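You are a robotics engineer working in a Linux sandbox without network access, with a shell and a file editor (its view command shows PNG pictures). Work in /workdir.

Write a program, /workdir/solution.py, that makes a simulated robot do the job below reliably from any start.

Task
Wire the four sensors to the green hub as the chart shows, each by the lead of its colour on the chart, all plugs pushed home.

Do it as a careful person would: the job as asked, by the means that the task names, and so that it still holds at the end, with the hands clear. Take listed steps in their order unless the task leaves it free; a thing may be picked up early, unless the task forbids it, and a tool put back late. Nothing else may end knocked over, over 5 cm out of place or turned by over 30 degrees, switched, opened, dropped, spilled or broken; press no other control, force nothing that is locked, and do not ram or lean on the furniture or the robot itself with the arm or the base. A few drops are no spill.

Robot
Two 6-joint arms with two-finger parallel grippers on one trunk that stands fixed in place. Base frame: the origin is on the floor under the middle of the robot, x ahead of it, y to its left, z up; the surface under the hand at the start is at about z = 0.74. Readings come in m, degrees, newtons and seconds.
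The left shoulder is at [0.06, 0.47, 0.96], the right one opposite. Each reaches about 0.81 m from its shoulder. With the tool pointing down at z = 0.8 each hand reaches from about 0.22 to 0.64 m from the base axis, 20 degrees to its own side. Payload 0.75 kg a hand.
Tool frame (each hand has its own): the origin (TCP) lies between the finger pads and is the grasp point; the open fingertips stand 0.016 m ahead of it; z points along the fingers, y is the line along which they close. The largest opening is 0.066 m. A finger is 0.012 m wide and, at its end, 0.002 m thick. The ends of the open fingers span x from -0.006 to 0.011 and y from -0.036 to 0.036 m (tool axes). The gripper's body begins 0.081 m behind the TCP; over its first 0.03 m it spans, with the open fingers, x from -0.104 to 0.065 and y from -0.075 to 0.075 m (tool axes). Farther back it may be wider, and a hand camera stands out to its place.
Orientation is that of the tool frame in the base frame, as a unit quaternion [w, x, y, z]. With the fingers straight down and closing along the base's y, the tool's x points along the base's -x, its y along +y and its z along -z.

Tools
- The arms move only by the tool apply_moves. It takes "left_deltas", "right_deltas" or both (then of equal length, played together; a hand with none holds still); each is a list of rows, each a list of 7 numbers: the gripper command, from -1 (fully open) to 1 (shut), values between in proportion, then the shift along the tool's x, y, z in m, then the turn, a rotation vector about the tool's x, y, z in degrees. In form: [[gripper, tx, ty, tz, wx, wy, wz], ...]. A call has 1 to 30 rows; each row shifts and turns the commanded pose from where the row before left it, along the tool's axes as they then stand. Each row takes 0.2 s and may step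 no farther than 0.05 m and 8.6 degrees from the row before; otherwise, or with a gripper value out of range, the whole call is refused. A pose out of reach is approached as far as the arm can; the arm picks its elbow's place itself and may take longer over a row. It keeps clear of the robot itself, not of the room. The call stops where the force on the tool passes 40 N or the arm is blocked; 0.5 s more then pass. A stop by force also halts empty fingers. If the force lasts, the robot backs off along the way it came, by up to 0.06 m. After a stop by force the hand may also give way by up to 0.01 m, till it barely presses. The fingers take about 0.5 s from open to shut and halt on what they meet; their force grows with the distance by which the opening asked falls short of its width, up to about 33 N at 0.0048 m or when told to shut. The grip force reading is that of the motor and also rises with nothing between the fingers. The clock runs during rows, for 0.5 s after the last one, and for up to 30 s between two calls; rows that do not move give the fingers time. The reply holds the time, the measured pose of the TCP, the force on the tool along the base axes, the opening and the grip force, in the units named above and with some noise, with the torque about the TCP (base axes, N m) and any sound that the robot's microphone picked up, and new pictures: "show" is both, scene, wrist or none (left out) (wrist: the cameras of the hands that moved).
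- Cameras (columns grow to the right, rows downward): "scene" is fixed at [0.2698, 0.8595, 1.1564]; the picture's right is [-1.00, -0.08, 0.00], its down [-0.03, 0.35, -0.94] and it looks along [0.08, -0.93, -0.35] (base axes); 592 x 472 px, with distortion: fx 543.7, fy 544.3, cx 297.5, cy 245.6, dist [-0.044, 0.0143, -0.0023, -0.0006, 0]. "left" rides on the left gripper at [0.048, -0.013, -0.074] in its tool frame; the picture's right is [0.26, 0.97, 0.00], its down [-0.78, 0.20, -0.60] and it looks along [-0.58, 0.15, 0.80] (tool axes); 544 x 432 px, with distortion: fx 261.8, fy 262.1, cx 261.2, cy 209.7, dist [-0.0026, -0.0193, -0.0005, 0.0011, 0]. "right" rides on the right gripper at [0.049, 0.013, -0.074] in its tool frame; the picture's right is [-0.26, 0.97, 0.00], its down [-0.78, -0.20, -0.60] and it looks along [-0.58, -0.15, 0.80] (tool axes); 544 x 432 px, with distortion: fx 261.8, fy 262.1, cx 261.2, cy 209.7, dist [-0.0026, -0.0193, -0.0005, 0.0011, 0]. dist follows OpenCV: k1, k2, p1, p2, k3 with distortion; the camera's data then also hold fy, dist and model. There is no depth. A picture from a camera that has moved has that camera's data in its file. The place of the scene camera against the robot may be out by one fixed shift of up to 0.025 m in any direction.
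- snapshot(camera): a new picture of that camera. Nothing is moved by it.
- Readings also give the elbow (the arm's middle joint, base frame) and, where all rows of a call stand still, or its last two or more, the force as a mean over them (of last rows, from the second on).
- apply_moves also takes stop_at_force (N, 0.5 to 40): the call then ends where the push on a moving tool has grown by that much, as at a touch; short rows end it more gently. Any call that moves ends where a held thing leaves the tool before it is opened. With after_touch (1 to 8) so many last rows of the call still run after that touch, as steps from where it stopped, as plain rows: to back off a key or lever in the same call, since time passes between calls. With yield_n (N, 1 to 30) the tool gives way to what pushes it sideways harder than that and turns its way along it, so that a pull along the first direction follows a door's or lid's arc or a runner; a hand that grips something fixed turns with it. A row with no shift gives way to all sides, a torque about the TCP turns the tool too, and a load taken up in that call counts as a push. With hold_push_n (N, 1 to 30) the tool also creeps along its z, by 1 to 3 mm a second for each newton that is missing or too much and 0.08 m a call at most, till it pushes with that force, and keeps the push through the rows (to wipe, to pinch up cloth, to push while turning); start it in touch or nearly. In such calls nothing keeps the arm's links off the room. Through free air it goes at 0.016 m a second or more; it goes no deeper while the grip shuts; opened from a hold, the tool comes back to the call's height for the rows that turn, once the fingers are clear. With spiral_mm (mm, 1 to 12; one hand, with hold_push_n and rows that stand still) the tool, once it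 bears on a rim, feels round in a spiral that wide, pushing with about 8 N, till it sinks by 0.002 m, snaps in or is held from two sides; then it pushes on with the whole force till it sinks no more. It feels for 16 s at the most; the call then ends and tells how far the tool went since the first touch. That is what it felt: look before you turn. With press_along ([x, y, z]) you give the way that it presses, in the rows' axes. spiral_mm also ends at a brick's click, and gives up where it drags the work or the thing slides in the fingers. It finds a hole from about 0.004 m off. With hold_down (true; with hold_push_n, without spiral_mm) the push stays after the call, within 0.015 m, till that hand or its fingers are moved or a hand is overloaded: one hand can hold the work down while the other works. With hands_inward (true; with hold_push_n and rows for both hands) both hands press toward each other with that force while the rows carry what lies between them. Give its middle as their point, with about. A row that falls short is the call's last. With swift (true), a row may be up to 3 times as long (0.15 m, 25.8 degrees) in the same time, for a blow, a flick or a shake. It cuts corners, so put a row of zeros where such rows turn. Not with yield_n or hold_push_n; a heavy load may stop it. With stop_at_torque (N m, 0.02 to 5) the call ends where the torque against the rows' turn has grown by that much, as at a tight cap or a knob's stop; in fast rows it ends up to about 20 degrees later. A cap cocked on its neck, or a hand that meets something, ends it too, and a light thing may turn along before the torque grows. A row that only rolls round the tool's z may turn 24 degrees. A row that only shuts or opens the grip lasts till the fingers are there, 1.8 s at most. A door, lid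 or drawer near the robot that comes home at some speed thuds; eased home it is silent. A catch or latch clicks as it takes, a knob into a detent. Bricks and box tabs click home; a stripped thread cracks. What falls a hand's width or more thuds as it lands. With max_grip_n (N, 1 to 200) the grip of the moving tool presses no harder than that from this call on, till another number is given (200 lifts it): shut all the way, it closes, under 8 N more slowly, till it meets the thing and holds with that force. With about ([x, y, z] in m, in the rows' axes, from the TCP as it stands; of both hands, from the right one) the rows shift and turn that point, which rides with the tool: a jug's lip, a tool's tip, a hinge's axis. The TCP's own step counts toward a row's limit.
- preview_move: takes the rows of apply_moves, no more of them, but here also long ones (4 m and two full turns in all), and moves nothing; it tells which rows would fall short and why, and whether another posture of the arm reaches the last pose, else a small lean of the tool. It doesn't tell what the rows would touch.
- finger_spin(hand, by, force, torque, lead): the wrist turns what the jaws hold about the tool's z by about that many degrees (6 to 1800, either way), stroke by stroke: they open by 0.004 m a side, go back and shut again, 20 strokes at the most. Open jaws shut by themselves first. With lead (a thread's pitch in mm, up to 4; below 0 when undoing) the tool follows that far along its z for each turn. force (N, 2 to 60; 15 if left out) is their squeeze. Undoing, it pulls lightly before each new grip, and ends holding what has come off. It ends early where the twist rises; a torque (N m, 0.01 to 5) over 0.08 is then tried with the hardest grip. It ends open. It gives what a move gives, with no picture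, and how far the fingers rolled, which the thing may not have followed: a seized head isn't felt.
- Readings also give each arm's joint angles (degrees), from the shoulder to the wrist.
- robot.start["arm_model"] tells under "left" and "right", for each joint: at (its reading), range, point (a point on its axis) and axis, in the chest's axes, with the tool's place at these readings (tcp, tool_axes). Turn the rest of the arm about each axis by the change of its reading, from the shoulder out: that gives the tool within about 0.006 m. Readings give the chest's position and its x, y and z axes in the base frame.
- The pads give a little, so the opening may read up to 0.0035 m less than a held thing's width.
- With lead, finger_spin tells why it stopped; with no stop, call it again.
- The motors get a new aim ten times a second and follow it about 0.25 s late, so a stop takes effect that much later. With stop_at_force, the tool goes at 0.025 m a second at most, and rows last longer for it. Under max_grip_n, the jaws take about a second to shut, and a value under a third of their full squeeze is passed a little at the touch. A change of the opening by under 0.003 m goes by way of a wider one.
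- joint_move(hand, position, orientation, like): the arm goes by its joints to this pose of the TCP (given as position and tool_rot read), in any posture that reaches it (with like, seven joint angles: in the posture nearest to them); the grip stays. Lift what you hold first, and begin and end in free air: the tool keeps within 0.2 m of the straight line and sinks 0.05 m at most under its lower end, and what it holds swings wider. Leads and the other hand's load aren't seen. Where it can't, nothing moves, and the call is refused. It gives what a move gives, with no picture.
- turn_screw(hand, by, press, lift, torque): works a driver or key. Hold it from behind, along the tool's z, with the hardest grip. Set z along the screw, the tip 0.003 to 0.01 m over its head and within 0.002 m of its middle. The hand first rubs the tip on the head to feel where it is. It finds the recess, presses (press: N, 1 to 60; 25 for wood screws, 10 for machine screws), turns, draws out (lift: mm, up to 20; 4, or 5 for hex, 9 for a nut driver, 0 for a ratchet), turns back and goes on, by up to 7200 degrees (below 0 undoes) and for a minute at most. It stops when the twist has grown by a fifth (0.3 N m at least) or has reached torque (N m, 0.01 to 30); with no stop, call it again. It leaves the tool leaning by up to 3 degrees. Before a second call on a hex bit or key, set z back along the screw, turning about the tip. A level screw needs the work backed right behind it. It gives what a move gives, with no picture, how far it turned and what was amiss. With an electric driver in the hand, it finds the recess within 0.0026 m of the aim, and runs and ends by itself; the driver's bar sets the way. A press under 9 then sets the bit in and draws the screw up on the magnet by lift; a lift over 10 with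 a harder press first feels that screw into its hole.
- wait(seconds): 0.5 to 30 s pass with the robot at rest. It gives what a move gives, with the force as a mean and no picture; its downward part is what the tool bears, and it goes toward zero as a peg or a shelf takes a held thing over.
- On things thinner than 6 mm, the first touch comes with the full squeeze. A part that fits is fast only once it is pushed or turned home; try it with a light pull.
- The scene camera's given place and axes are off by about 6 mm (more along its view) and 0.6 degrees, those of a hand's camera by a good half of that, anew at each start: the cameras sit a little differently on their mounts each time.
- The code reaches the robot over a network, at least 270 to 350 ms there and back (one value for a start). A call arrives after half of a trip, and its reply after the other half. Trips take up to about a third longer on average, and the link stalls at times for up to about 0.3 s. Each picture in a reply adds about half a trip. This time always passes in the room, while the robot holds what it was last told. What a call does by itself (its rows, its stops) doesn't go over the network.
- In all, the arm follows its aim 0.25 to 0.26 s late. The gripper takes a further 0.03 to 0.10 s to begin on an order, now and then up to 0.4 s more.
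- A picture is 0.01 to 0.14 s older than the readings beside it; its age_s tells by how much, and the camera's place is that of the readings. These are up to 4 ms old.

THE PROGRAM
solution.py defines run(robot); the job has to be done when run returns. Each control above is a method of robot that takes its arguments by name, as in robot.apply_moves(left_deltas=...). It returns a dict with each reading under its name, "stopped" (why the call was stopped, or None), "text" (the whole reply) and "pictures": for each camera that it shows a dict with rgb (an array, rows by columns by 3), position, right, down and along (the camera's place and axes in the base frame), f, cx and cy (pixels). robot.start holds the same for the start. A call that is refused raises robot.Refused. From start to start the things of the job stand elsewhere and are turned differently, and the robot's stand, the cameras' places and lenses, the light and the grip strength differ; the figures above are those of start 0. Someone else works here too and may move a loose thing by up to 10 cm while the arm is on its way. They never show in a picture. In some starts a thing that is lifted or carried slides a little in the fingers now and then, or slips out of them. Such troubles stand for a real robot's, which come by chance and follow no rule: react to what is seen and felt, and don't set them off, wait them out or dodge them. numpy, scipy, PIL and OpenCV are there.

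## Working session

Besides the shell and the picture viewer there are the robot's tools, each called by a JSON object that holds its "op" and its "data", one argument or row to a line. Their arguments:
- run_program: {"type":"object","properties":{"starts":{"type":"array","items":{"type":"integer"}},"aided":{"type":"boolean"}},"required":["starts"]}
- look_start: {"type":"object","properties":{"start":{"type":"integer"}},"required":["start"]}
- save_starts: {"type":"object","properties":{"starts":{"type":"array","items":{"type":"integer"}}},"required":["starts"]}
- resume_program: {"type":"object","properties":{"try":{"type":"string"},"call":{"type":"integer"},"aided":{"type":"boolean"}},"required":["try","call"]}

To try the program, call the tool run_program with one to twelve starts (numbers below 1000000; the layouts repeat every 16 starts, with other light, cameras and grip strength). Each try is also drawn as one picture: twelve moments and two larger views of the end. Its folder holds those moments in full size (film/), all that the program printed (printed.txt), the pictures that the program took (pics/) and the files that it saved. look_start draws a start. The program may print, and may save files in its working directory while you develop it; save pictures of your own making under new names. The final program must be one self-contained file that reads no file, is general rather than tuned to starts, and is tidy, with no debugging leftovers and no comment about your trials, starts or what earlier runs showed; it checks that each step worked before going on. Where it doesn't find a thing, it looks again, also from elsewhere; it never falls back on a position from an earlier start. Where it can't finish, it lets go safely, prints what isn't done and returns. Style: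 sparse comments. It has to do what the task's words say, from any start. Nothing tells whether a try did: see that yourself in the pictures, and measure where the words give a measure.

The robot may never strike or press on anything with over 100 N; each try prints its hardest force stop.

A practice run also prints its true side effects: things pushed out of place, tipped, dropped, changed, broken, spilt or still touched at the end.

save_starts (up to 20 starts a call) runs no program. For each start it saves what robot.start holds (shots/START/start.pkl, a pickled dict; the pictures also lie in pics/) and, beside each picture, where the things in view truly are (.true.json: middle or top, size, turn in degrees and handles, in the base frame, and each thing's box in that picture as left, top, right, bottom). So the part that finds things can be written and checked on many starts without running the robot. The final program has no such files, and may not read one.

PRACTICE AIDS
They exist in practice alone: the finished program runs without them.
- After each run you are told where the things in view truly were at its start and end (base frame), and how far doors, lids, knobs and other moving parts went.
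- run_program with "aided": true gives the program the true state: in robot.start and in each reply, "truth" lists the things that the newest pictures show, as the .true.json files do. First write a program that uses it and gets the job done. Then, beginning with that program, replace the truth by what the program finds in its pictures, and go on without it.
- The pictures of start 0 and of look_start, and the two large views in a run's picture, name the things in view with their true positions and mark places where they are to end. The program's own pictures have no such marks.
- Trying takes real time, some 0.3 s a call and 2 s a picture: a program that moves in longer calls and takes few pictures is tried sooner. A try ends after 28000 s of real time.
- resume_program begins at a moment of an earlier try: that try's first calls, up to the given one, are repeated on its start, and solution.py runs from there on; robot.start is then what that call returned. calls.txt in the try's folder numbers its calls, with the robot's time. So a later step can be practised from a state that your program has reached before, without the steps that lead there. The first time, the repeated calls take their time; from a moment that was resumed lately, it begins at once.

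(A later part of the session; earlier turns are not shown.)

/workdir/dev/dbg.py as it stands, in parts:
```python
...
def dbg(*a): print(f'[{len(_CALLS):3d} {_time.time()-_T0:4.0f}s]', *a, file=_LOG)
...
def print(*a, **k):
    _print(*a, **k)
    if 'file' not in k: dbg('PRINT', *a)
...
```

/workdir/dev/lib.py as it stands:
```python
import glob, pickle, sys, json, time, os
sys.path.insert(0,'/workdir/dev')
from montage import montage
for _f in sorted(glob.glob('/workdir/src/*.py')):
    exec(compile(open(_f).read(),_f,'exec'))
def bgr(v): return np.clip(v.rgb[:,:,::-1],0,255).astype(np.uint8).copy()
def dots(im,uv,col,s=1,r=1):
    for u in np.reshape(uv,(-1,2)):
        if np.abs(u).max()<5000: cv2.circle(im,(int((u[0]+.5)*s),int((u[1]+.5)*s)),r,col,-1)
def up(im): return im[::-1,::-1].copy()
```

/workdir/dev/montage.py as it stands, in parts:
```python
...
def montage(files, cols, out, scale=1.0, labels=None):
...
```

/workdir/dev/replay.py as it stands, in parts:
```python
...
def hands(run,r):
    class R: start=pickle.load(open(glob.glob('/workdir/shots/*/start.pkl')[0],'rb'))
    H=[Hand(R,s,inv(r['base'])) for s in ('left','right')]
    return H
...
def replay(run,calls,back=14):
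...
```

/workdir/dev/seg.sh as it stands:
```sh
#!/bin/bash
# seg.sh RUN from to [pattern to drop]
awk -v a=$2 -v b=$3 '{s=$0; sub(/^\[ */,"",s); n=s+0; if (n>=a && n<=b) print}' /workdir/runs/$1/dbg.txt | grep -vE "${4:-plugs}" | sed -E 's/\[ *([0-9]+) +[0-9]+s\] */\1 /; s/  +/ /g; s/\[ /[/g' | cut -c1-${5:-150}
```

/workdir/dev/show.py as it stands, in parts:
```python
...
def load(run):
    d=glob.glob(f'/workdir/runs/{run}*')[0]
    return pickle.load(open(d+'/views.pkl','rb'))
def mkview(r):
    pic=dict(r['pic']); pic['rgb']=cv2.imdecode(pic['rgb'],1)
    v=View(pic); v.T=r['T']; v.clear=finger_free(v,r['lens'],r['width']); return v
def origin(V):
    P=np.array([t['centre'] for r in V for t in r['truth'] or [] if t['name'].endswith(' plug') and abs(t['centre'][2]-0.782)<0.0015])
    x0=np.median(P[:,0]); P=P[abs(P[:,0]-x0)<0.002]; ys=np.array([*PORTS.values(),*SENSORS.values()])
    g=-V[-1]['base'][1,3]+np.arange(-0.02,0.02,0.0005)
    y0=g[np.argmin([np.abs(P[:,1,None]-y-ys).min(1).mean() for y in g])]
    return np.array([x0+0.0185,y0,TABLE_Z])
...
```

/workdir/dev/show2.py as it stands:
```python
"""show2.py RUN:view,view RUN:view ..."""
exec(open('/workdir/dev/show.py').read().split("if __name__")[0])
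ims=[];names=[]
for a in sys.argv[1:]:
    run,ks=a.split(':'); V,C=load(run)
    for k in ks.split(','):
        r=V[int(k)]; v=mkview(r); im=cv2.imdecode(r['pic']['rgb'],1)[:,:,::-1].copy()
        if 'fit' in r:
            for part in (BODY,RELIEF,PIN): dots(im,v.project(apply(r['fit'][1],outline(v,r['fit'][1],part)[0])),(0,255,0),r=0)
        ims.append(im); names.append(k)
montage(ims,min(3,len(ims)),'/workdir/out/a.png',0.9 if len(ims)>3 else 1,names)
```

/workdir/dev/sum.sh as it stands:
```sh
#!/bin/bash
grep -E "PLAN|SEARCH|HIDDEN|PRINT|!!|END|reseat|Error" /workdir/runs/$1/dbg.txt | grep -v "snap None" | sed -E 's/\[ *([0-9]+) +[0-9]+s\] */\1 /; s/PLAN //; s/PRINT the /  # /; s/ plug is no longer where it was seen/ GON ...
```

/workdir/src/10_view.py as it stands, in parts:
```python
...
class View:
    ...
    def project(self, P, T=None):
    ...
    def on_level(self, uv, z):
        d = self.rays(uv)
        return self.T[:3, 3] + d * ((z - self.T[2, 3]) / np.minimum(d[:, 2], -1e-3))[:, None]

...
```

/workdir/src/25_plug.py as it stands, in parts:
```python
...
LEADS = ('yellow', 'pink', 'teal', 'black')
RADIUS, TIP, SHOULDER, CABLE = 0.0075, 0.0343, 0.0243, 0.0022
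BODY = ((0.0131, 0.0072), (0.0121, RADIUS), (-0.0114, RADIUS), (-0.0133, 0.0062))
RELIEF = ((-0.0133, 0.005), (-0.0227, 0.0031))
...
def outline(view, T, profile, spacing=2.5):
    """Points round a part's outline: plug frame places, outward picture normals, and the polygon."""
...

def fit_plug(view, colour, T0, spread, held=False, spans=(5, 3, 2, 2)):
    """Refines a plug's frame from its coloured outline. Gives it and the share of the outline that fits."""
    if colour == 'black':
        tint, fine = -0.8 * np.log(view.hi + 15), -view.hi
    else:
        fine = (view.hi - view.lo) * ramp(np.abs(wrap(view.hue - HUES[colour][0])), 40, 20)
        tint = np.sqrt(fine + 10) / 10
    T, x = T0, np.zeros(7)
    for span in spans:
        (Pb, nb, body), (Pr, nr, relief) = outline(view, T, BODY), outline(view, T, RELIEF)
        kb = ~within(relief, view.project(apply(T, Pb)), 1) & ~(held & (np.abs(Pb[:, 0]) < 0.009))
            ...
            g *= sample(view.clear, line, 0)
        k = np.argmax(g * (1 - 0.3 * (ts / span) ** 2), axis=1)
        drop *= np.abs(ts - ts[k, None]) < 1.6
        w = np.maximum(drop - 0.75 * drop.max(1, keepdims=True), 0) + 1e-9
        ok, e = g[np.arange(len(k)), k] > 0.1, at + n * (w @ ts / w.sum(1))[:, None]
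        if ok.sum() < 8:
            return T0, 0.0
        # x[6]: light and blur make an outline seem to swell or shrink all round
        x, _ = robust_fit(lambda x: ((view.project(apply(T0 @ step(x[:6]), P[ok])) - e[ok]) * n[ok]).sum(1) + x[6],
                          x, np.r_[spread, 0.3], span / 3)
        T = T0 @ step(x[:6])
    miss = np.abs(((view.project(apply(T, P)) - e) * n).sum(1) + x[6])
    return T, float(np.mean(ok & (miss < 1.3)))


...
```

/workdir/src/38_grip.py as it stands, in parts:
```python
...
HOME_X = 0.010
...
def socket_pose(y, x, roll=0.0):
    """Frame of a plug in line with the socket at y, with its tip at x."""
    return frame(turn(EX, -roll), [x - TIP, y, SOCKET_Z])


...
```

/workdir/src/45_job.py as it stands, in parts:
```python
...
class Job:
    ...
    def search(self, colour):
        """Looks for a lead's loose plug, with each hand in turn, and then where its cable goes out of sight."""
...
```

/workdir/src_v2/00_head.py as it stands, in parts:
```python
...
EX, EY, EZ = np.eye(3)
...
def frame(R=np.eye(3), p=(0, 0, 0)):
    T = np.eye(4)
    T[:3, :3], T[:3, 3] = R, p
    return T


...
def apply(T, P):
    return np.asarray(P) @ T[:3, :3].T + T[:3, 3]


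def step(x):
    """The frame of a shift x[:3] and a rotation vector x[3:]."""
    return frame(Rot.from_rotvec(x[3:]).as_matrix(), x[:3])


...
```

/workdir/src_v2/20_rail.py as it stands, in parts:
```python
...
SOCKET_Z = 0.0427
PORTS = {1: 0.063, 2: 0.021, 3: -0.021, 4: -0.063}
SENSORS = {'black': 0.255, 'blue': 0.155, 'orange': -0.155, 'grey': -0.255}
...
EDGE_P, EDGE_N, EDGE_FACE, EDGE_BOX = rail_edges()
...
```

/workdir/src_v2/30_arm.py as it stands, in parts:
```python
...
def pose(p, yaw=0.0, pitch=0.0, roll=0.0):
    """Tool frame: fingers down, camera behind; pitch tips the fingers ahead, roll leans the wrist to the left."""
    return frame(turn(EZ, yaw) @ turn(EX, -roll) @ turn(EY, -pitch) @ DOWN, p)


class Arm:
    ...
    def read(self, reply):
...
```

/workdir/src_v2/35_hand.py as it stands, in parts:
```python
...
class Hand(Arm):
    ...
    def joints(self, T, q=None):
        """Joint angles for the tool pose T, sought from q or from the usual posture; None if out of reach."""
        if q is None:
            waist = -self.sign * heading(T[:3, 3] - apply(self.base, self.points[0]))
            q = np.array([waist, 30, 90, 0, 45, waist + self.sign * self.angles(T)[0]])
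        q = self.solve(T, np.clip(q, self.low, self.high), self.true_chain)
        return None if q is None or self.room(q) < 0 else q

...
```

View /workdir/out/a.png

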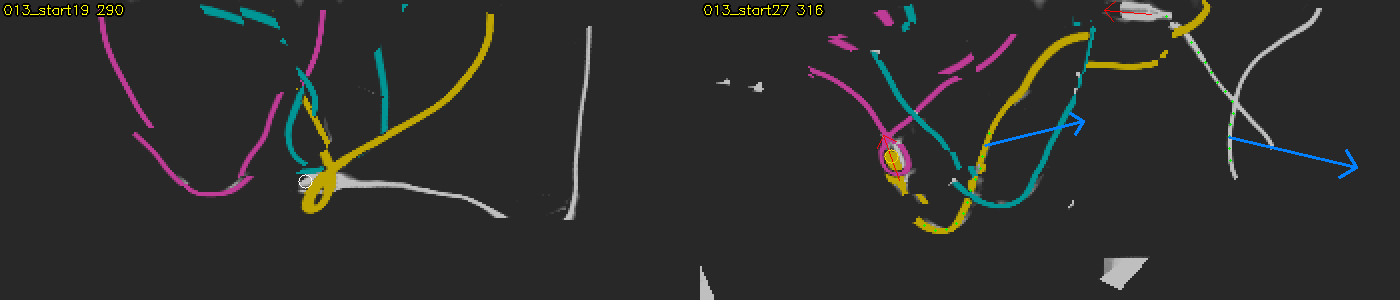

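{"op": "run_program", "data": {
  "starts": [19,27],
  "aided": true
}}

```text
start 19: the program ran to its end; ended at 1089 s after 406 calls; force stops 0; side effects: none; picture: runs/014_start19/film.png
truly, at the start (base frame, m): pink lead middle [0.296, 0.275, 0.743]; pink plug middle [0.268, 0.141, 0.748], turned 178.0 degrees; pink plug middle [0.317, 0.14, 0.748], turned 1.0 degrees; teal lead middle [0.361, -0.243, 0.743]; teal plug middle [0.34, -0.108, 0.748], turned 178.0 degrees; teal plug middle [0.388, -0.109, 0.748], turned 0.0 degrees; yellow lead middle [0.382, 0.14, 0.746]; yellow plug middle [0.325, 0.028, 0.748], turned -25.0 degrees; yellow plug middle [0.366, 0.002, 0.748], turned -29.0 degrees; black lead middle [0.28, -0.153, 0.743]; black plug middle [0.215, -0.033, 0.748], turned -162.0 degrees; black plug middle [0.261, -0.018, 0.748], turned -163.0 degrees; wiring chart middle [0.693, -0.045, 0.873], turned -81.0 degrees; sliding gripper head middle [0.455, -0.618, 0.828], slid to 0.0 (shut 0.0, open 0.149)
truly, at the end (base frame, m): pink lead middle [0.285, 0.077, 0.762]; pink plug middle [0.404, -0.039, 0.782], turned 89.0 degrees; pink plug middle [0.404, 0.195, 0.782], turned -106.0 degrees; teal lead middle [0.314, -0.029, 0.773]; teal plug middle [0.404, -0.123, 0.782], turned 58.0 degrees; teal plug middle [0.404, 0.094, 0.782], turned 94.0 degrees; yellow lead middle [0.284, -0.118, 0.761]; yellow plug middle [0.404, -0.215, 0.781], turned 92.0 degrees; yellow plug middle [0.404, 0.003, 0.782], turned 91.0 degrees; black lead middle [0.285, -0.199, 0.763]; black plug middle [0.404, -0.081, 0.782], turned -89.0 degrees; black plug middle [0.404, -0.315, 0.782], turned -117.0 degrees; trial cell middle [0.299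, -0.604, 0.756], turned -90.0 degrees; sliding gripper head middle [0.455, -0.618, 0.828], slid to 0.0 (shut 0.0, open 0.149); label feeder middle [0.52, 0.49, 0.777], turned -90.0 degrees; brown mailer right inner wall middle [0.359, 0.591, 0.741], turned to -0.0 degrees (shut 90.0, open 0.0)
truly, parts that move: sliding gripper head slides from 0 (shut) to 149 (open) mm: 0 at the start, 0 to 0 on the way, 0 at the end; brown mailer right inner wall turns from 90 (shut) to 0 (open) degrees: -0 at the start, -0 to -0 on the way, -0 at the end; brown mailer right wall top turns from 90 (shut) to 0 (open) degrees: -0 at the start, -0 to -0 on the way, -0 at the end
the teal plug is no longer where it was seen
the pink plug is no longer where it was seen
All eight plugs are home.

start 27: the program ran to its end; ended at 1653 s after 630 calls; force stops 3, the hardest at 40 N; side effects: none; picture: runs/014_start27/film.png
truly, at the start (base frame, m): pink lead middle [0.375, 0.071, 0.744]; pink plug middle [0.295, -0.042, 0.748], turned 155.0 degrees; pink plug middle [0.34, -0.059, 0.747], turned 159.0 degrees; teal lead middle [0.403, -0.377, 0.743]; teal plug middle [0.404, -0.24, 0.748], turned 169.0 degrees; teal plug middle [0.451, -0.249, 0.748], turned -6.0 degrees; yellow lead middle [0.449, 0.144, 0.745]; yellow plug middle [0.438, 0.011, 0.747], turned 4.0 degrees; yellow plug middle [0.478, 0.01, 0.747], turned 4.0 degrees; black lead middle [0.413, -0.268, 0.744]; black plug middle [0.407, -0.156, 0.748], turned -156.0 degrees; black plug middle [0.451, -0.136, 0.748], turned -159.0 degrees
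truly, at the end (base frame, m): pink lead middle [0.407, 0.028, 0.763]; pink plug middle [0.504, 0.144, 0.782], turned -95.0 degrees; pink plug middle [0.504, -0.088, 0.781], turned -114.0 degrees; teal lead middle [0.416, -0.114, 0.775]; teal plug middle [0.504, 0.044, 0.781], turned 95.0 degrees; teal plug middle [0.504, -0.173, 0.782], turned -90.0 degrees; yellow lead middle [0.4, -0.116, 0.764]; yellow plug middle [0.504, -0.264, 0.781], turned -105.0 degrees; yellow plug middle [0.504, -0.047, 0.782], turned -92.0 degrees; black lead middle [0.42, -0.208, 0.771]; black plug middle [0.504, -0.365, 0.781], turned -84.0 degrees; black plug middle [0.504, -0.131, 0.782], turned 87.0 degrees; address label middle [0.572, 0.44, 0.815], turned -90.0 degrees; trial cell middle [0.399, -0.654, 0.756], turned -90.0 degrees; label feeder middle [0.62, 0.44, 0.777], turned -90.0 degrees; trial cell middle [0.399, -0.696, 0.756], turned -90.0 degrees
truly, parts that move: sliding gripper head slides from 0 (shut) to 149 (open) mm: 0 at the start, 0 to 0 on the way, 0 at the end; brown mailer right inner wall turns from 90 (shut) to 0 (open) degrees: -0 at the start, -0 to -0 on the way, -0 at the end; brown mailer right outer wall turns from 90 (shut) to 0 (open) degrees: -0 at the start, -0 to -0 on the way, -0 at the end; brown mailer right front ear turns from 90 (shut) to 0 (open) degrees: -0 at the start, -0 to -0 on the way, -0 at the end; brown mailer front wall turns from 90 (shut) to 0 (open) degrees: 0 at the start, 0 to 0 on the way, 0 at the end; brown mailer right wall top turns from 90 (shut) to 0 (open) degrees: -0 at the start, -0 to -0 on the way, -0 at the end; brown mailer right back ear turns from 90 (shut) to 0 (open) degrees: 0 at the start, 0 to 0 on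 the way, 0 at the end
 hand cannot reach [-0.1  0.1  0.1]
the left hand cannot reach [-0.1  0.1  0.1]
the left hand cannot reach [-0.1  0.1  0.1]
the left hand cannot reach [-0.1  0.1  0.1]
the left hand cannot reach [-0.1  0.1  0.1]
the left hand cannot reach [-0.1  0.1  0.1]
the left hand cannot reach [-0.1  0.1  0.1]
the left hand cannot reach [-0.1  0.1  0.1]
the left hand cannot reach [-0.1  0.1  0.1]
the left hand cannot reach [-0.1  0.1  0.1]
the left hand cannot reach [-0.1  0.1  0.1]
the left hand cannot reach [-0.1  0.1  0.1]
the left hand cannot reach [-0.1  0.1  0.1]
the left hand cannot reach [-0.1  0.1  0.1]
the left hand cannot reach [-0.1  0.1  0.1]
the left hand cannot reach [-0.1  0.1  0.1]
the left hand cannot reach [-0.1  0.1  0.1]
the left hand cannot reach [-0.1  0.1  0.1]
the left hand cannot reach [-0.1  0.1  0.1]
the left hand cannot reach [-0.1  0.1  0.1]
the left hand cannot reach [-0.1  0.1  0.1]
the left hand cannot reach [-0.1  0.1  0.1]
the left hand cannot reach [-0.1  0.1  0.1]
the left hand cannot reach [-0.1  0.1  0.1]
the left hand cannot reach [-0.1  0.1  0.1]
the left hand cannot reach [-0.1  0.1  0.1]
the left hand cannot reach [-0.1  0.1  0.1]
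the left hand cannot reach [-0.1  0.1  0.1]
the left hand cannot reach [-0.1  0.1  0.1]
the left hand cannot reach [-0.1  0.1  0.1]
the left hand cannot reach [-0.1  0.1  0.1]
the left hand cannot reach [-0.1  0.1  0.1]
the left hand cannot reach [-0.1  0.1  0.1]
the left hand cannot reach [-0.1  0.1  0.1]
the left hand cannot reach [-0.1  0.1  0.1]
the left hand cannot reach [-0.1  0.1  0.1]
the left hand cannot reach [-0.1  0.1  0.1]
the left hand cannot reach [-0.1  0.1  0.1]
the left hand cannot reach [-0.1  0.1  0.1]
the left hand cannot reach [-0.1  0.1  0.1]
the left hand cannot reach [-0.1  0.1  0.1]
the left hand cannot reach [-0.1  0.1  0.1]
the left hand cannot reach [-0.1  0.1  0.1]
the left hand cannot reach [-0.1  0.1  0.1]
the left hand cannot reach [-0.1  0.1  0.1]
the left hand cannot reach [-0.1  0.1  0.1]
the left hand cannot reach [-0.1  0.1  0.1]
the left hand cannot reach [-0.1  0.1  0.1]
Not done: the yellow plug in the orange sensor was not seen to be home.
Not done: the black plug in the grey sensor was not seen to be home.
Not done: the yellow plug in hub port 1 was not seen to be home.
Not done: the pink plug in hub port 2 was not seen to be home.
Not done: the teal plug in hub port 4 was not seen to be home.
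Not done: the black plug in hub port 3 was not seen to be home.
```

```bash
cd /workdir && dev/sum.sh 014_start19 100; echo; dev/sum.sh 014_start27 100 | uniq -f1 | head -70; grep INSPECT runs/014_start19/dbg.txt | awk '{printf "%s:%s ", $(NF-1), $NF}'
```

```text
14 connect r black -159,35 h108 f0 y-255 p18 r0 a0 o28
41 connect l pink -105,206 h-91 f0 y255 p18 r0 a0 o28
64 PRINT (half)
67 reseat
79 relay r teal -81,-54 h89 f0 y155 p10 r0 a0 o28
94 relay l yellow -90,99 h-122 f0 y-155 p10 r0 a0 o28
109 connect r yellow -114,27 h-18 f0 y-155 p18 r0 a-4 o28
134 PRINT (half)
137 reseat
150 connect l teal -41,23 h40 f0 y155 p18 r10 a0 o28
179 SEARCH teal 0
180 relay l yellow -69,92 h26 f0 y63 p10 r0 a0 o28
193 SEARCH black 0
198 SEARCH black 1
204 tug l pink -149,1 h-74 f0 y21 
218 SEARCH pink 0
222 connect l yellow -130,205 h89 f0 y63 p18 r0 a4 o28
250 connect r teal -132,29 h-87 f0 y-63 p18 r0 a-4 o28
253   # teal GONE
254 connect r teal -49,-13 h-47 f0 y-63 p18 r-10 a0 o28
276 PRINT (half)
279 reseat
291 connect r pink -130,11 h-65 f0 y21 p18 r0 a-4 o28
292   # pink GONE
293 SEARCH pink 1
300 HIDDEN pink [-120.6    2.2    7.5] h-58 el0
301 tug l pink -121,2 h-58 f0H y21 
313 SEARCH black 2
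316 connect r black -166,-18 h75 f0 y-21 p18 r-10 a0 o28
338 PRINT (half)
341 reseat
353 connect l pink -104,136 h-59 f0 y21 p18 r0 a-4 o28
377 PRINT (half)
380 reseat
406 PRINT All eight plugs are home.
406 END

15 connect r black -112,-52 h115 f0 y-255 p18 r0 a0 o28
42 connect l pink -225,72 h-113 f0 y255 p18 r0 a0 o28
65 PRINT (half)
68 reseat
80 relay l yellow -83,128 h-85 f0 y-155 p10 r0 a0 o28
93 relay r teal -68,-145 h79 f0 y155 p10 r0 a0 o28
108 connect r yellow -140,72 h-57 f0 y-155 p18 r0 a8 o20
131 PRINT (half)
134 reseat
150 connect l teal -129,134 h57 f0 y155 p18 r0 a0 o28
153   # teal GONE
154 SEARCH teal 0
159 SEARCH teal 1
165 tug r teal -217,-92 h164 f0 y155 
177 SEARCH teal 0
178 connect r teal -107,19 h118 f0 y155 p26 r0 a0 o28
211 SEARCH teal 0
216 SEARCH teal 1
224 HIDDEN teal [-231.8  -92.5    7.5] h157 el0
226 connect r black -100,-38 h97 f0 y-21 p18 r0 a0 o28
249 PRINT (half)
252 reseat
263 !! snap stopped in row 1 (right hand): the force on the tool passed its limit at 40 N (the readi
266 tug r yellow -40,86 h-23 f0 y63 
275 !! None stopped in row 4 (right hand): the force on the tool passed its limit at 40 N (the readi
275   # right hand was stopped: stopped in row 4 (right hand): the force on the tool passed its limi
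276 tug r yellow -38,158 h28 f0 y63 
285 !! pop stopped in row 4 (right hand): the force on the tool passed its limit at 40 N (the readin
285   # right hand was stopped: stopped in row 4 (right hand): the force on the tool passed its limi
286 connect r teal -263,-70 h148 f0 y-63 p18 r0 a0 o28
287   # teal GONE
288 relay r yellow -68,162 h36 f0 y63 p26 r0 a-4 o28
301 connect r pink -212,-4 h-121 f0 y21 p18 r10 a0 o28
309   # pink plug does not sit well in the fingers
312 connect r teal -30,120 h-1 f0 y-63 p26 r-10 a8 o24
313   # teal plug cannot be gripped where it lies now
314 tug r teal -31,126 h-11 f1 y-63 
326 connect r yellow -76,35 h-17 f0 y63 p18 r0 a8 o28
352 connect r pink -219,3 h-114 f0 y21 p18 r10 a0 o20
353   # pink GONE
354 relay l teal -124,178 h28 f0 y-63 p10 r0 a0 o28
370 connect r teal -145,132 h21 f0 y-63 p10 r0 a0 o28
394 PRINT (half)
397 reseat
409 connect r pink -197,20 h-94 f0 y21 p18 r0 a-4 o28
433 PRINT (half)
436 reseat
496   # teal plug is not in its socket
497 SEARCH teal 0
502 SEARCH teal 1
508 tug r teal -182,-136 h-145 f0 y155 
520 SEARCH teal 0
523 relay r teal -173,0 h174 f0 y155 p26 r0 a0 o28
538 connect l teal -105,139 h33 f0 y155 p26 r0 a-4 o24
569   # left hand cannot reach [-0.1  0.1  0.1]
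630 PRINT Not done: the yellow plug in the orange sensor was not seen to be home.
630 PRINT Not done: the black plug in the grey sensor was not seen to be home.
630 PRINT Not done: the yellow plug in hub port 1 was not seen to be home.
630 PRINT Not done: the pink plug in hub port 2 was not seen to be home.
630 PRINT Not done: the teal plug in hub port 4 was not seen to be home.
630 PRINT Not done: the black plug in hub port 3 was not seen to be home.
630 END
-0.255:-1.2 0.255:3.5 -0.155:4.3 0.155:-1.3 0.063:-1.7 -0.063:4.7 -0.021:5.6 0.021:3.9 -0.255:-0.4 -0.155:1.7 -0.063:-0.5 -0.021:-0.1 0.021:-0.8 0.063:-0.5 0.155:-0.8 0.255:-0.5 
```

```bash
cd /workdir && dev/seg.sh 014_start27 266 286 "plugs|grasp 0.0(02|28)" 125; echo; dev/seg.sh 014_start27 562 571 "plugs|press" 140 | head -24
```

```text
266 go [-27.8 -21.6 84.1] [0.1 9.4 -0.5] err [-2.6 1.5 4. ] [-0.6 -0.1 -0.2] F [14.8 12.1 -5.6] w 24.3
266 PLAN tug r yellow -40,86 h-23 f0 y63 
266 tugpose [-150.8 78.9 17.6] [38.7 10. -0. ] pull [-91.2 -41.1 0. ]
267 go [-150.8 78.9 92.6] [38.7 10. -0. ] err [-2.3 -1.9 4.3] [-0. -0.6 0.1] F [-7.8 -13.8 0.6] w 40.4
267 view 88 right edges 95 corr [-0.3 0. 0. ]
267 tugpose [-144.1 90.6 17.6] [39.5 10. -0. ] pull [-66.5 -21.8 0. ]
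269 go [-146.9 88.3 38.6] [39.5 10. -0. ] err [3.9 2.3 2.2] [0.2 -0.3 0.1] F [-8.4 -12.3 4.4] w 3.7
270 view 89 right edges 47 corr [-0.3 -0.3 -0.1]
271 go [-145.6 89.4 28.6] [39.5 10. -0. ] err [-2.9 -0.3 -2.6] [-0.4 0.1 -0.4] F [1.4 2.2 4.5] w 23.9
272 go [-144.1 90.6 17.6] [39.5 10. -0. ] err [1.3 0.5 0.2] [0. -0.3 0.1] F [-10.3 -13.8 3.8] w 23.9
273 grasp 0.001 w 5.6
274 go [-144.1 90.6 29.6] [39.5 10. -0. ] err [-1. -1.5 -1.2] [0. 0.2 -0.2] F [9.1 13.2 -7.1] w 5.5
274 view 90 right edges False corr [-0.3 -0.3 -0.1]
275 !! None stopped in row 4 (right hand): the force on the tool passed its limit at 40 N (the readings are from after the st
275 PRINT the right hand was stopped: stopped in row 4 (right hand): the force on the tool passed its limit at 40 N (the read
275 recover
276 go [-167.9 74.7 90. ] [38. 15.2 -0.6] err [-1. 0.6 -3.1] [-0.2 0.6 0.3] F [-0.4 -0.6 -7. ] w 50.1
276 view 91 right edges 91 corr [-0.1 -0. -0.1]
276 PLAN tug r yellow -38,158 h28 f0 y63 
276 tugpose [-105.4 122.4 17.6] [26. 10. -0.] pull [-69.3 -9.6 0. ]
277 go [-105.4 122.4 92.6] [26. 10. -0.] err [1.5 0.2 -2.6] [-0. 0.4 0.2] F [-14.5 -20.3 0.8] w 40.3
277 view 92 right edges 81 corr [-0.3 -0.3 0. ]
277 tugpose [-127.1 106. 17.6] [48.7 10. -0. ] pull [-85.8 -51.3 0. ]
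279 go [-129.6 103.2 38.6] [48.7 10. -0. ] err [2.4 -0.3 4.1] [0.5 -0.7 0.1] F [-9.6 -13.7 3.8] w 1.8
280 view 93 right edges 71 corr [-0.1 0. -0.1]
281 go [-126.2 102.6 28.6] [48.7 10. -0. ] err [-1.1 2.3 1. ] [-0.4 -0.5 -0.7] F [-11.1 -14.8 3.4] w 23.7
282 go [-124.9 104. 17.6] [48.7 10. -0. ] err [0.7 0.1 0.1] [0.2 0.1 0. ] F [-9.4 -13.4 4.9] w 23.7
283 grasp 0.001 w 3.1
284 go [-124.9 104. 29.6] [48.7 10. -0. ] err [-1.2 -1.1 -1.5] [0.1 0.5 -0.2] F [11.3 15.8 -7.7] w 3.1
284 view 94 right edges False corr [-0.1 -0. -0.1]
285 !! pop stopped in row 4 (right hand): the force on the tool passed its limit at 40 N (the readings are from after the sto
285 PRINT the right hand was stopped: stopped in row 4 (right hand): the force on the tool passed its limit at 40 N (the read
285 recover
286 go [-150.1 76.8 90. ] [46.7 14.7 0.3] err [-1.4 -0.2 -2.5] [0.1 0.7 -0.6] F [0. 0.1 -8. ] w 50.4
286 view 95 right edges 113 corr [-0.4 -0.2 -0. ]
286 PLAN connect r teal -263,-70 h148 f0 y-63 p18 r0 a0 o28
286 pick

564 !! snap None
566 grasp 0.024 w 23.7
567 go [-32.5 161.8 84.1] [0.4 26.3 9.5] err [0.1 0.2 -2.4] [-0.5 -0. -0. ] F [13.2 -14.6 -6.7] w 23.7
568 go [-75. 155. 90.] [0. 18. -0.] err [3.6 1. -0.7] [-0.5 -0.2 -0.4] F [-12.3 16.8 0.5] w 49.9
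568 view 186 left edges 72 corr [-0.2 -0.2 -0.1]
568 INSPECT 0.155 0.7
569 go [-75. 255. 90.] [0. 18. -0.] err [-0.2 -3.2 6.4] [0.4 -0.5 0.3] F [12.1 -12.6 -5.7] w 49.9
569 view 187 left edges 78 corr [-0. -0.1 0.2]
569 INSPECT 0.255 0.2
569 PRINT the left hand cannot reach [-0.1 0.1 0.1]
569 recover
570 go [-75.1 251.6 96.6] [-0.4 18.5 0.4] err [0.5 0.7 0.3] [-0.1 -0.1 0.1] F [5.5 -7.4 -4.9] w 49.9
570 view 188 left edges 77 corr [-0. -0.1 0. ]
570 PRINT the left hand cannot reach [-0.1 0.1 0.1]
570 recover
571 go [-74.7 252.2 97. ] [-0.5 18.5 0.4] err [1.7 -1.1 1. ] [0.3 -0.4 0.1] F [-11.1 10.3 1.3] w 49.9
571 view 189 left edges 80 corr [-0.1 -0.1 0.3]
571 PRINT the left hand cannot reach [-0.1 0.1 0.1]
571 recover
```

```bash
cd /workdir && python dev/show2.py 014_start27:87,88,90,91,92,94 && python - <<'E'
import cv2
im=cv2.imread('/workdir/out/a.png'); cv2.imwrite('/workdir/out/a.png',cv2.resize(im,None,fx=0.85,fy=0.85,interpolation=cv2.INTER_AREA))
exec(open('/workdir/dev/replay.py').read().split("if __name__=='__main__':\n    ims")[0])
V,C=load('014_start27'); r=V[189]
H=hands('x',r); h=H[0]
print(r['q'].round(1), h.low, h.high)
for y in (0.255,0.155,0.063,0.021,-0.021):
    T=pose([-0.075,y,0.09],0,18); print(y,h.joints(T), h.joints(T,r['q']))
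print(r['base'].round(3))
E
grep -n "INSPECT" runs/014_start27/dbg.txt | tail -14 | cut -c1-60
```

```text
[ 44.7  31.2  90.7 -16.8  45.7  52.3] [-175. -104.    2. -175. -105. -175.] [175.  70. 178. 175. 126. 175.]
0.255 [ 44.54499126  31.89556535  91.01684471 -17.68097034  45.48819977
  55.75173176] [ 44.54499197  31.89556239  91.01684653 -17.68095875  45.48819484
  55.75171905]
0.155 [ 52.17654785  45.534383    65.4410202  -16.54545928  58.88816501
  59.55025387] [ 52.17638641  45.53506147  65.44020776 -16.54415243  58.88899857
  59.54857655]
0.063 None None
0.021 None None
-0.021 None None
[[ 1.     0.001  0.    -0.525]
 [-0.001  1.     0.     0.109]
 [ 0.     0.     1.    -0.74 ]
 [ 0.     0.     0.     1.   ]]
815:[436 1184s]    INSPECT 0.021 6.5
835:[449 1199s]    INSPECT -0.255 0.5
839:[450 1202s]    INSPECT -0.155 2.2
865:[470 1247s]    INSPECT -0.155 0.3
869:[471 1249s]    INSPECT -0.063 -1.0
873:[472 1251s]    INSPECT -0.021 2.1
896:[489 1269s]    INSPECT -0.021 -0.2
900:[490 1271s]    INSPECT 0.021 1.3
904:[491 1273s]    INSPECT 0.063 -0.1
909:[494 1282s]    INSPECT 0.155 None
913:[495 1283s]    INSPECT 0.155 None
917:[496 1285s]    INSPECT 0.155 None
1058:[568 1461s]    INSPECT 0.155 0.7
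1062:[569 1463s]    INSPECT 0.255 0.2
```

View /workdir/out/a.png

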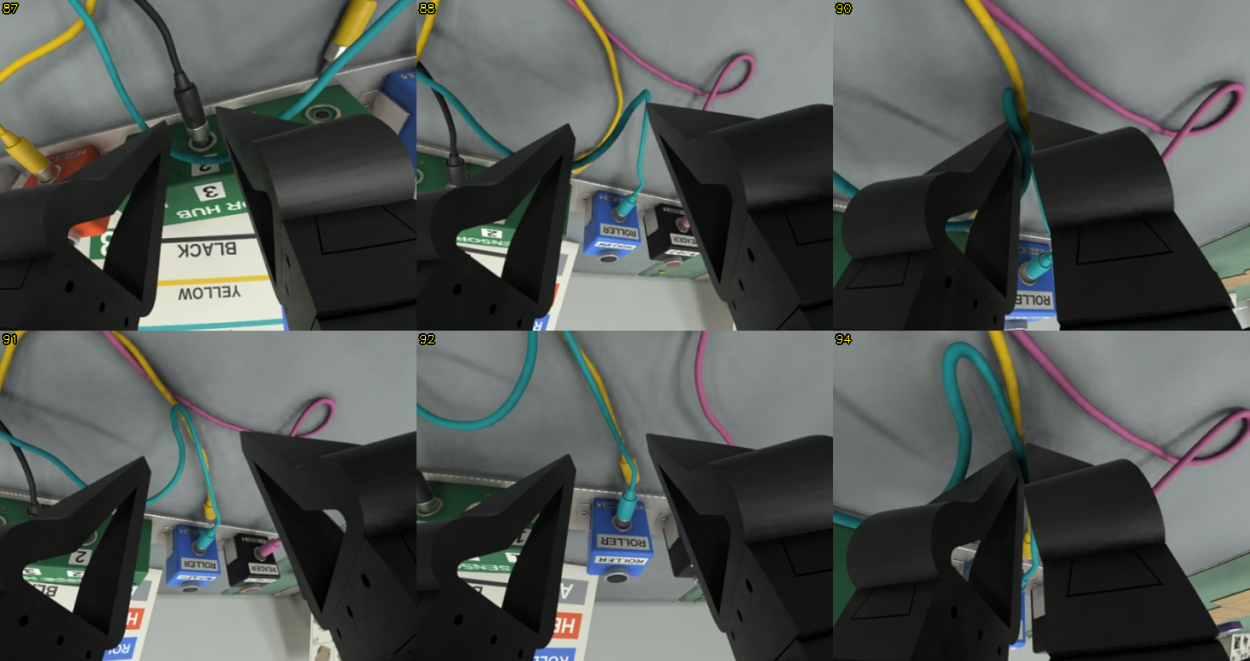

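```bash
cd /workdir && python - <<'E'
exec(open('/workdir/dev/show.py').read().split("if __name__")[0])
import re
for run in ('013_start27','014_start27','014_start19'):
    V,C=load(run); o=origin(V); ys=np.array([*PORTS.values(),*SENSORS.values()]); last={}
    print(run, o, [(i+1,c[2]['heard']) for i,c in enumerate(C) if c[2].get('heard') and c[2]['heard']!='snap'])
    ev={}
    for i,c in enumerate(C):
        for t in c[2].get('truth') or []:
            if not t['name'].endswith(' plug'): continue
            p=np.array(t['centre'])-o; k=np.abs(ys-p[1]).argmin()
            if abs(ys[k]-p[1])<0.003 and abs(p[2]-0.042)<0.003 and p[0]>-0.027:
                d=round((-0.0185-p[0])*1e3,1)
                if abs(last.get(k,99)-d)>0.25: ev.setdefault(ys[k],[]).append(f'{i+1}:{d}'); last[k]=d
    for y,e in ev.items(): print('  ',y,*e)
E
```

```text
013_start27 [ 0.5225     -0.10980016  0.74      ] []
   -0.255 36:5.0 37:2.0 38:-0.0
   0.255 63:8.0 64:6.0 65:4.0 66:-0.0
   -0.155 106:6.0 107:4.0 108:2.0 109:-0.0 125:4.0 172:5.0
   0.155 150:6.0 151:4.0 152:3.0 153:-0.0
   -0.063 233:5.0 234:3.0 235:1.0 236:-0.0
   0.021 267:4.0 268:2.0 269:-0.0
   0.063 373:6.0 374:4.0 375:1.0 376:-0.0
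014_start27 [ 0.5225     -0.10976478  0.74      ] [(285, 'pop')]
   -0.255 36:5.0 37:3.0 38:-0.0
   0.255 64:5.0 75:4.0 76:3.0 77:1.0 78:-0.0
   -0.155 129:7.0 130:5.0 140:4.0 149:1.0 466:-0.0
   0.155 199:4.0 202:3.0 203:2.0 204:-0.0 275:2.0 561:5.0 562:3.0 563:2.0 564:-0.0
   -0.021 248:6.0 249:5.0 250:6.0 258:5.0 260:4.0 262:1.0 263:-0.0 485:-1.0 487:-0.0
   0.063 347:5.0 348:1.0 349:-0.0
   -0.063 393:6.0 403:5.0 405:4.0 406:1.0 407:-0.0
   0.021 432:6.0 442:5.0 443:4.0 445:1.0 446:-0.0
014_start19 [ 0.4225     -0.06015354  0.74      ] []
   -0.255 35:6.0 36:4.0 37:0.0
   0.255 63:5.0 74:4.0 75:3.0 76:0.0
   -0.155 133:5.0 144:4.0 146:2.0 147:0.0
   0.155 173:5.0 174:3.0 175:0.0
   0.063 244:5.0 245:3.0 246:0.0
   -0.063 275:6.0 276:5.0 277:6.0 286:5.0 287:4.0 288:0.0
   -0.021 337:6.0 347:5.0 348:4.0 349:2.0 350:0.0
   0.021 376:5.0 390:4.0 391:0.0
```

```bash
cd /workdir && dev/seg.sh 014_start27 142 150 "plugs" 120; python - <<'E'
exec(open('/workdir/dev/show.py').read().split("if __name__")[0])
import re
# inspection error on recorded views
rows=[]
for run in ('013_start17','013_start19','013_start27','013_start31','014_start27','014_start19'):
    V,C=load(run); o=origin(V); L=open(f'/workdir/runs/{run}/dbg.txt').read().split('\n'); k=None
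    for l in L:
        if m:=re.search(r'view (\d+) ',l): k=int(m[1])
        if m:=re.search(r'INSPECT (\S+) (-?\d\S*)',l):
            y=float(m[1]); P=[(np.array(t['centre'])-o,t['name'].split()[0]) for t in V[k]['truth'] if t['name'].endswith(' plug')]
            p,c=min(P,key=lambda p:np.linalg.norm(p[0]-[-0.02,y,0.042])); rows.append((run,k,y,c,float(m[2]),round((-0.0185-p[0])*1e3)))
pickle.dump(rows,open('/workdir/out/insp.pkl','wb'))
for c in LEADS:
    e=np.array([r[4]-r[5] for r in rows if r[3]==c]); print(c,len(e),e.mean().round(2),e.std().round(2),e.min().round(1),e.max().round(1))
for y in sorted({r[2] for r in rows}):
    e=np.array([r[4]-r[5] for r in rows if r[2]==y]); print(y,e.round(1))
E
```

```text
142 press 8.0 tip [6.5 0.8 -3.4] F [-21.5 -4.3 8.4]
143 press 11.5 tip [7.1 0.7 -4.5] F [-28.1 -6.2 7.2]
144 press 14.4 tip [7.8 0.7 -4.9] F [-31.1 -4.6 6.3]
145 press 16.4 tip [8.3 0.8 -5.1] F [-37.6 -7.9 4.3]
146 press 17.4 tip [9.5 0.6 -5.3] F [-26.1 -1.2 5.3]
147 press 20.9 tip [12.2 0.7 -4. ] F [-38.2 -6.5 1.5]
148 press 21.9 tip [14.5 0.7 -2.8] F [-26.5 -1.1 2.2]
149 !! snap None
149 grasp 0.024 w 24.9
150 go [-16.7 -158.4 79.3] [0.3 11.2 -0.2] err [0.2 0.2 -0.8] [-0.4 -0.1 -0.1] F [13.2 5.5 -5.7] w 23.7
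150 PLAN connect l teal -129,134 h57 f0 y155 p18 r0 a0 o28
yellow 20 -0.25 0.86 -1.7 1.7
pink 19 -0.48 0.76 -1.7 1.3
teal 20 -0.98 0.86 -2.8 1.2
black 19 -0.15 0.97 -1.2 2.1
-0.255 [-1.2 -0.7 -0.9 -0.6  0.4  0.7  0.6  0.5 -1.2 -0.4]
-0.155 [ 0.9 -0.8  0.4 -0.9  0.2  0.4  0.   1.2  0.3 -0.7  1.7]
-0.063 [-1.6 -1.2 -1.5 -1.  -1.3 -0.8 -2.8 -1.  -1.3 -0.5]
-0.021 [-0.9 -0.5 -1.1 -1.1  2.1  2.1 -0.2 -0.4 -0.1]
0.021 [-0.5 -1.1 -1.7 -0.6  1.   0.5  1.3 -1.1 -0.8]
0.063 [-1.1 -0.7 -1.3 -1.  -0.9 -0.3 -0.1 -1.7 -0.5]
0.155 [-1.6 -0.6 -0.1 -1.5 -1.9 -0.7  1.2  0.7 -1.3 -0.8]
0.255 [-0.7 -0.5 -1.1 -0.9 -0.5 -0.3 -0.3  0.2 -1.5 -0.5]
```

```bash
cd /workdir && cat > dev/insp.py <<'E'
exec(open('/workdir/dev/show.py').read().split("if __name__")[0])
rows=pickle.load(open('/workdir/out/insp.pkl','rb')); D=[]; memo={}
for run,k,y,c,m,t in rows:
    if run not in memo: memo={run:load(run)[0]}
    D.append((mkview(memo[run][k]),y,c,t,m))
def trial(name,f):
    e=np.array([f(v,y,c)*1e3-t for v,y,c,t,m in D]); print(name,e.mean().round(2),e.std().round(2),e.min().round(1),e.max().round(1),[e[[d[2]==c for d in D]].mean().round(1) for c in LEADS])
def est(spread,pt=0):
    def f(v,y,c):
        T,s=max((fit_plug(v,c,socket_pose(y,HOME_X-o),spread) for o in (0,0.005,0.01)),key=lambda f:f[1])
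        return HOME_X-TIP+pt-apply(T,pt*EX)[0]
    return f
if __name__=='__main__':
    trial('now',est((0.003,0.0005,0.0005,1e-4,0.02,0.02)))
    trial('tight',est((0.003,0.0005,0.0001,1e-4,0.02,0.02)))
    trial('tight2',est((0.003,0.0005,0.0001,1e-4,0.003,0.02)))
    ims=[];names=[]
    for v,y,c,t,m in sorted(D,key=lambda d:d[4]-d[3])[:6]+sorted(D,key=lambda d:d[4]-d[3])[-6:]:
        S=4; T=socket_pose(y,HOME_X-t/1e3); uv=v.project(T[:3,3]+[0.005,0,0]).round().astype(int)-45
        im=cv2.resize(bgr(v)[uv[1]:uv[1]+90,uv[0]+15:uv[0]+75],None,fx=S,fy=S,interpolation=cv2.INTER_CUBIC); uv=uv+[15,0]
        for part in (BODY,RELIEF): dots(im,v.project(apply(T,outline(v,T,part)[0]))-uv,(0,255,0),S,1)
        dots(im,v.project(EDGE_P[(EDGE_FACE[:,0]<0)&(EDGE_BOX>=0)])-uv,(0,0,255),S,1)
        ims.append(im); names.append(f'{m} / {t}')
    montage(ims,6,'/workdir/out/a.png',1,names)
E
python dev/insp.py; cat runs/013_start*/dbg.txt runs/014_start*/dbg.txt | grep -B1 "snap None" | grep press | sed -E 's/.*press ([0-9.]+) tip \[ *([^]]*)\].*/\1 \2/' | awk '{printf "%s(%s,%s) ", $1,$3,$4}'
```

```text
now -0.47 0.92 -2.8 2.1 [np.float64(-0.2), np.float64(-0.5), np.float64(-1.0), np.float64(-0.2)]
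tight -0.46 0.97 -2.2 2.5 [np.float64(-0.3), np.float64(-0.5), np.float64(-1.0), np.float64(-0.1)]
tight2 -0.48 0.89 -2.7 2.1 [np.float64(-0.3), np.float64(-0.5), np.float64(-1.0), np.float64(-0.1)]
4.5(-0.1,0.) 8.0(-0.1,0.4) 8.0(-0.2,0.1) 8.0(0.1,0.8) 8.0(-0.,-0.4) 6.0(-0.3,0.3) 8.0(-0.3,-0.1) 8.0(-0.1,-0.3) 8.0(0.6,0.1) 8.0(-0.5,-0.2) 8.0(-0.3,-0.2) 8.0(-0.2,-0.1) 8.0(-0.2,0.1) 8.0(-0.4,-0.5) 6.1(0.5,-0.4) 8.0(-0.3,-0.1) 8.0(0.2,-0.2) 11.4(-0.2,0.2) 9.2(0.,-0.2) 8.0(-0.3,-0.4) 9.6(-0.4,-1.1) 11.5(-0.1,0.2) 8.0(-0.4,-0.2) 8.0(-0.,-0.8) 4.5(0.9,-0.) 8.0(-0.1,-1.5) 8.0(1.,-0.8) 8.0(-0.4,-0.1) 7.1(-0.1,0.2) 8.5(0.6,-1.4) 8.0(-0.5,0.1) 8.0(0.5,-0.4) 11.5(-0.6,-1.6) 8.0(0.6,0.2) 8.0(0.8,0.2) 8.0(0.3,-0.1) 8.0(-0.2,0.) 8.0(-0.5,-0.8) 8.0(-1.,-1.4) 7.2(-0.5,-0.4) 21.9(0.7,-2.8) 11.9(0.6,-2.6) 4.5(-0.3,0.1) 8.0(-0.4,0.2) 7.0(-0.3,-0.8) 9.7(-0.8,-1.8) 
```

View /workdir/out/a.png

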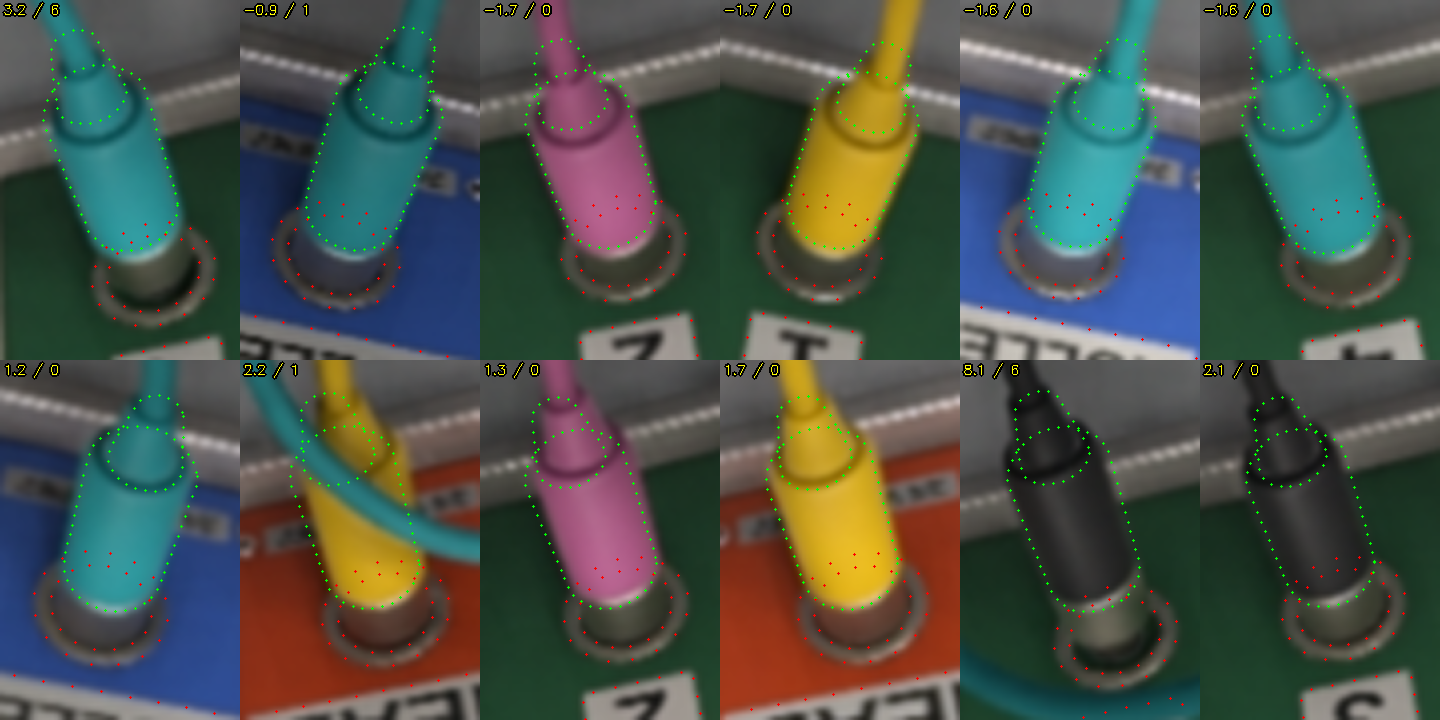

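```bash
cd /workdir && python - <<'E'
p='src/25_plug.py'; s=open(p).read()
s=s.replace('''def fit_plug(view, colour, T0, spread, held=False, spans=(5, 3, 2, 2)):
    """Refines a plug's frame from its coloured outline. Gives it and the share of the outline that fits."""
''','''def fit_plug(view, colour, T0, spread, held=False, spans=(5, 3, 2, 2), pivot=0.0):
    """Refines a plug's frame from its coloured outline. Gives it and the share of the outline that fits."""
    def moved(x):
        return T0 @ frame(p=pivot * EX) @ step(x[:6]) @ frame(p=-pivot * EX)

''')
s=s.replace("apply(T0 @ step(x[:6]), P[ok])","apply(moved(x), P[ok])").replace("T = T0 @ step(x[:6])","T = moved(x)")
open(p,'w').write(s)
E
python - <<'E'
exec(open('/workdir/dev/insp.py').read().split("if __name__=='__main__':\n    trial")[0])
def est(spread,pivot):
    def f(v,y,c):
        T,s=max((fit_plug(v,c,socket_pose(y,HOME_X-o),spread,pivot=pivot) for o in (0,0.005,0.01)),key=lambda f:f[1])
        return HOME_X-TIP+pivot-apply(T,pivot*EX)[0]
    return f
for pv in (0.013,0.02,0.03):
  for lat,ang in ((0.0002,0.06),(0.0002,0.02),(0.0001,0.15)):
    trial(f'{pv} {lat} {ang}',est((0.003,0.0005,lat,1e-4,ang,0.05),pv))
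def front(v,y,c):
    T,s=max((fit_plug(v,c,socket_pose(y,HOME_X-o),(0.003,0.001,0.001,1e-4,0.06,0.06)) for o in (0,0.005,0.01)),key=lambda f:f[1])
    p=v.on_level(v.project(apply(T,[[0.0131,0,0.0072]])),SOCKET_Z+0.0072)[0]
    return HOME_X-TIP+0.0131-p[0]
trial('front',front)
E
```

```text
0.013 0.0002 0.06 -0.28 0.84 -2.4 1.9 [np.float64(0.0), np.float64(-0.5), np.float64(-0.6), np.float64(-0.1)]
0.013 0.0002 0.02 -0.44 0.88 -2.6 1.9 [np.float64(-0.3), np.float64(-0.5), np.float64(-0.9), np.float64(-0.1)]
0.013 0.0001 0.15 -0.07 0.86 -2.0 2.3 [np.float64(0.4), np.float64(-0.5), np.float64(-0.1), np.float64(-0.0)]
0.02 0.0002 0.06 -0.1 0.81 -1.5 2.8 [np.float64(0.2), np.float64(-0.4), np.float64(-0.1), np.float64(-0.1)]
0.02 0.0002 0.02 -0.43 0.84 -2.0 1.9 [np.float64(-0.3), np.float64(-0.5), np.float64(-0.8), np.float64(-0.1)]
0.02 0.0001 0.15 0.27 1.14 -1.8 4.4 [np.float64(1.0), np.float64(-0.5), np.float64(0.9), np.float64(-0.3)]
0.03 0.0002 0.06 0.08 1.01 -1.8 3.1 [np.float64(0.8), np.float64(-0.4), np.float64(0.5), np.float64(-0.6)]
0.03 0.0002 0.02 -0.44 0.76 -1.8 1.7 [np.float64(-0.3), np.float64(-0.5), np.float64(-0.8), np.float64(-0.2)]
0.03 0.0001 0.15 0.31 1.6 -3.9 4.5 [np.float64(1.4), np.float64(-0.5), np.float64(1.6), np.float64(-1.3)]
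front -0.41 0.87 -2.3 2.0 [np.float64(-0.3), np.float64(-0.5), np.float64(-0.9), np.float64(-0.0)]
```

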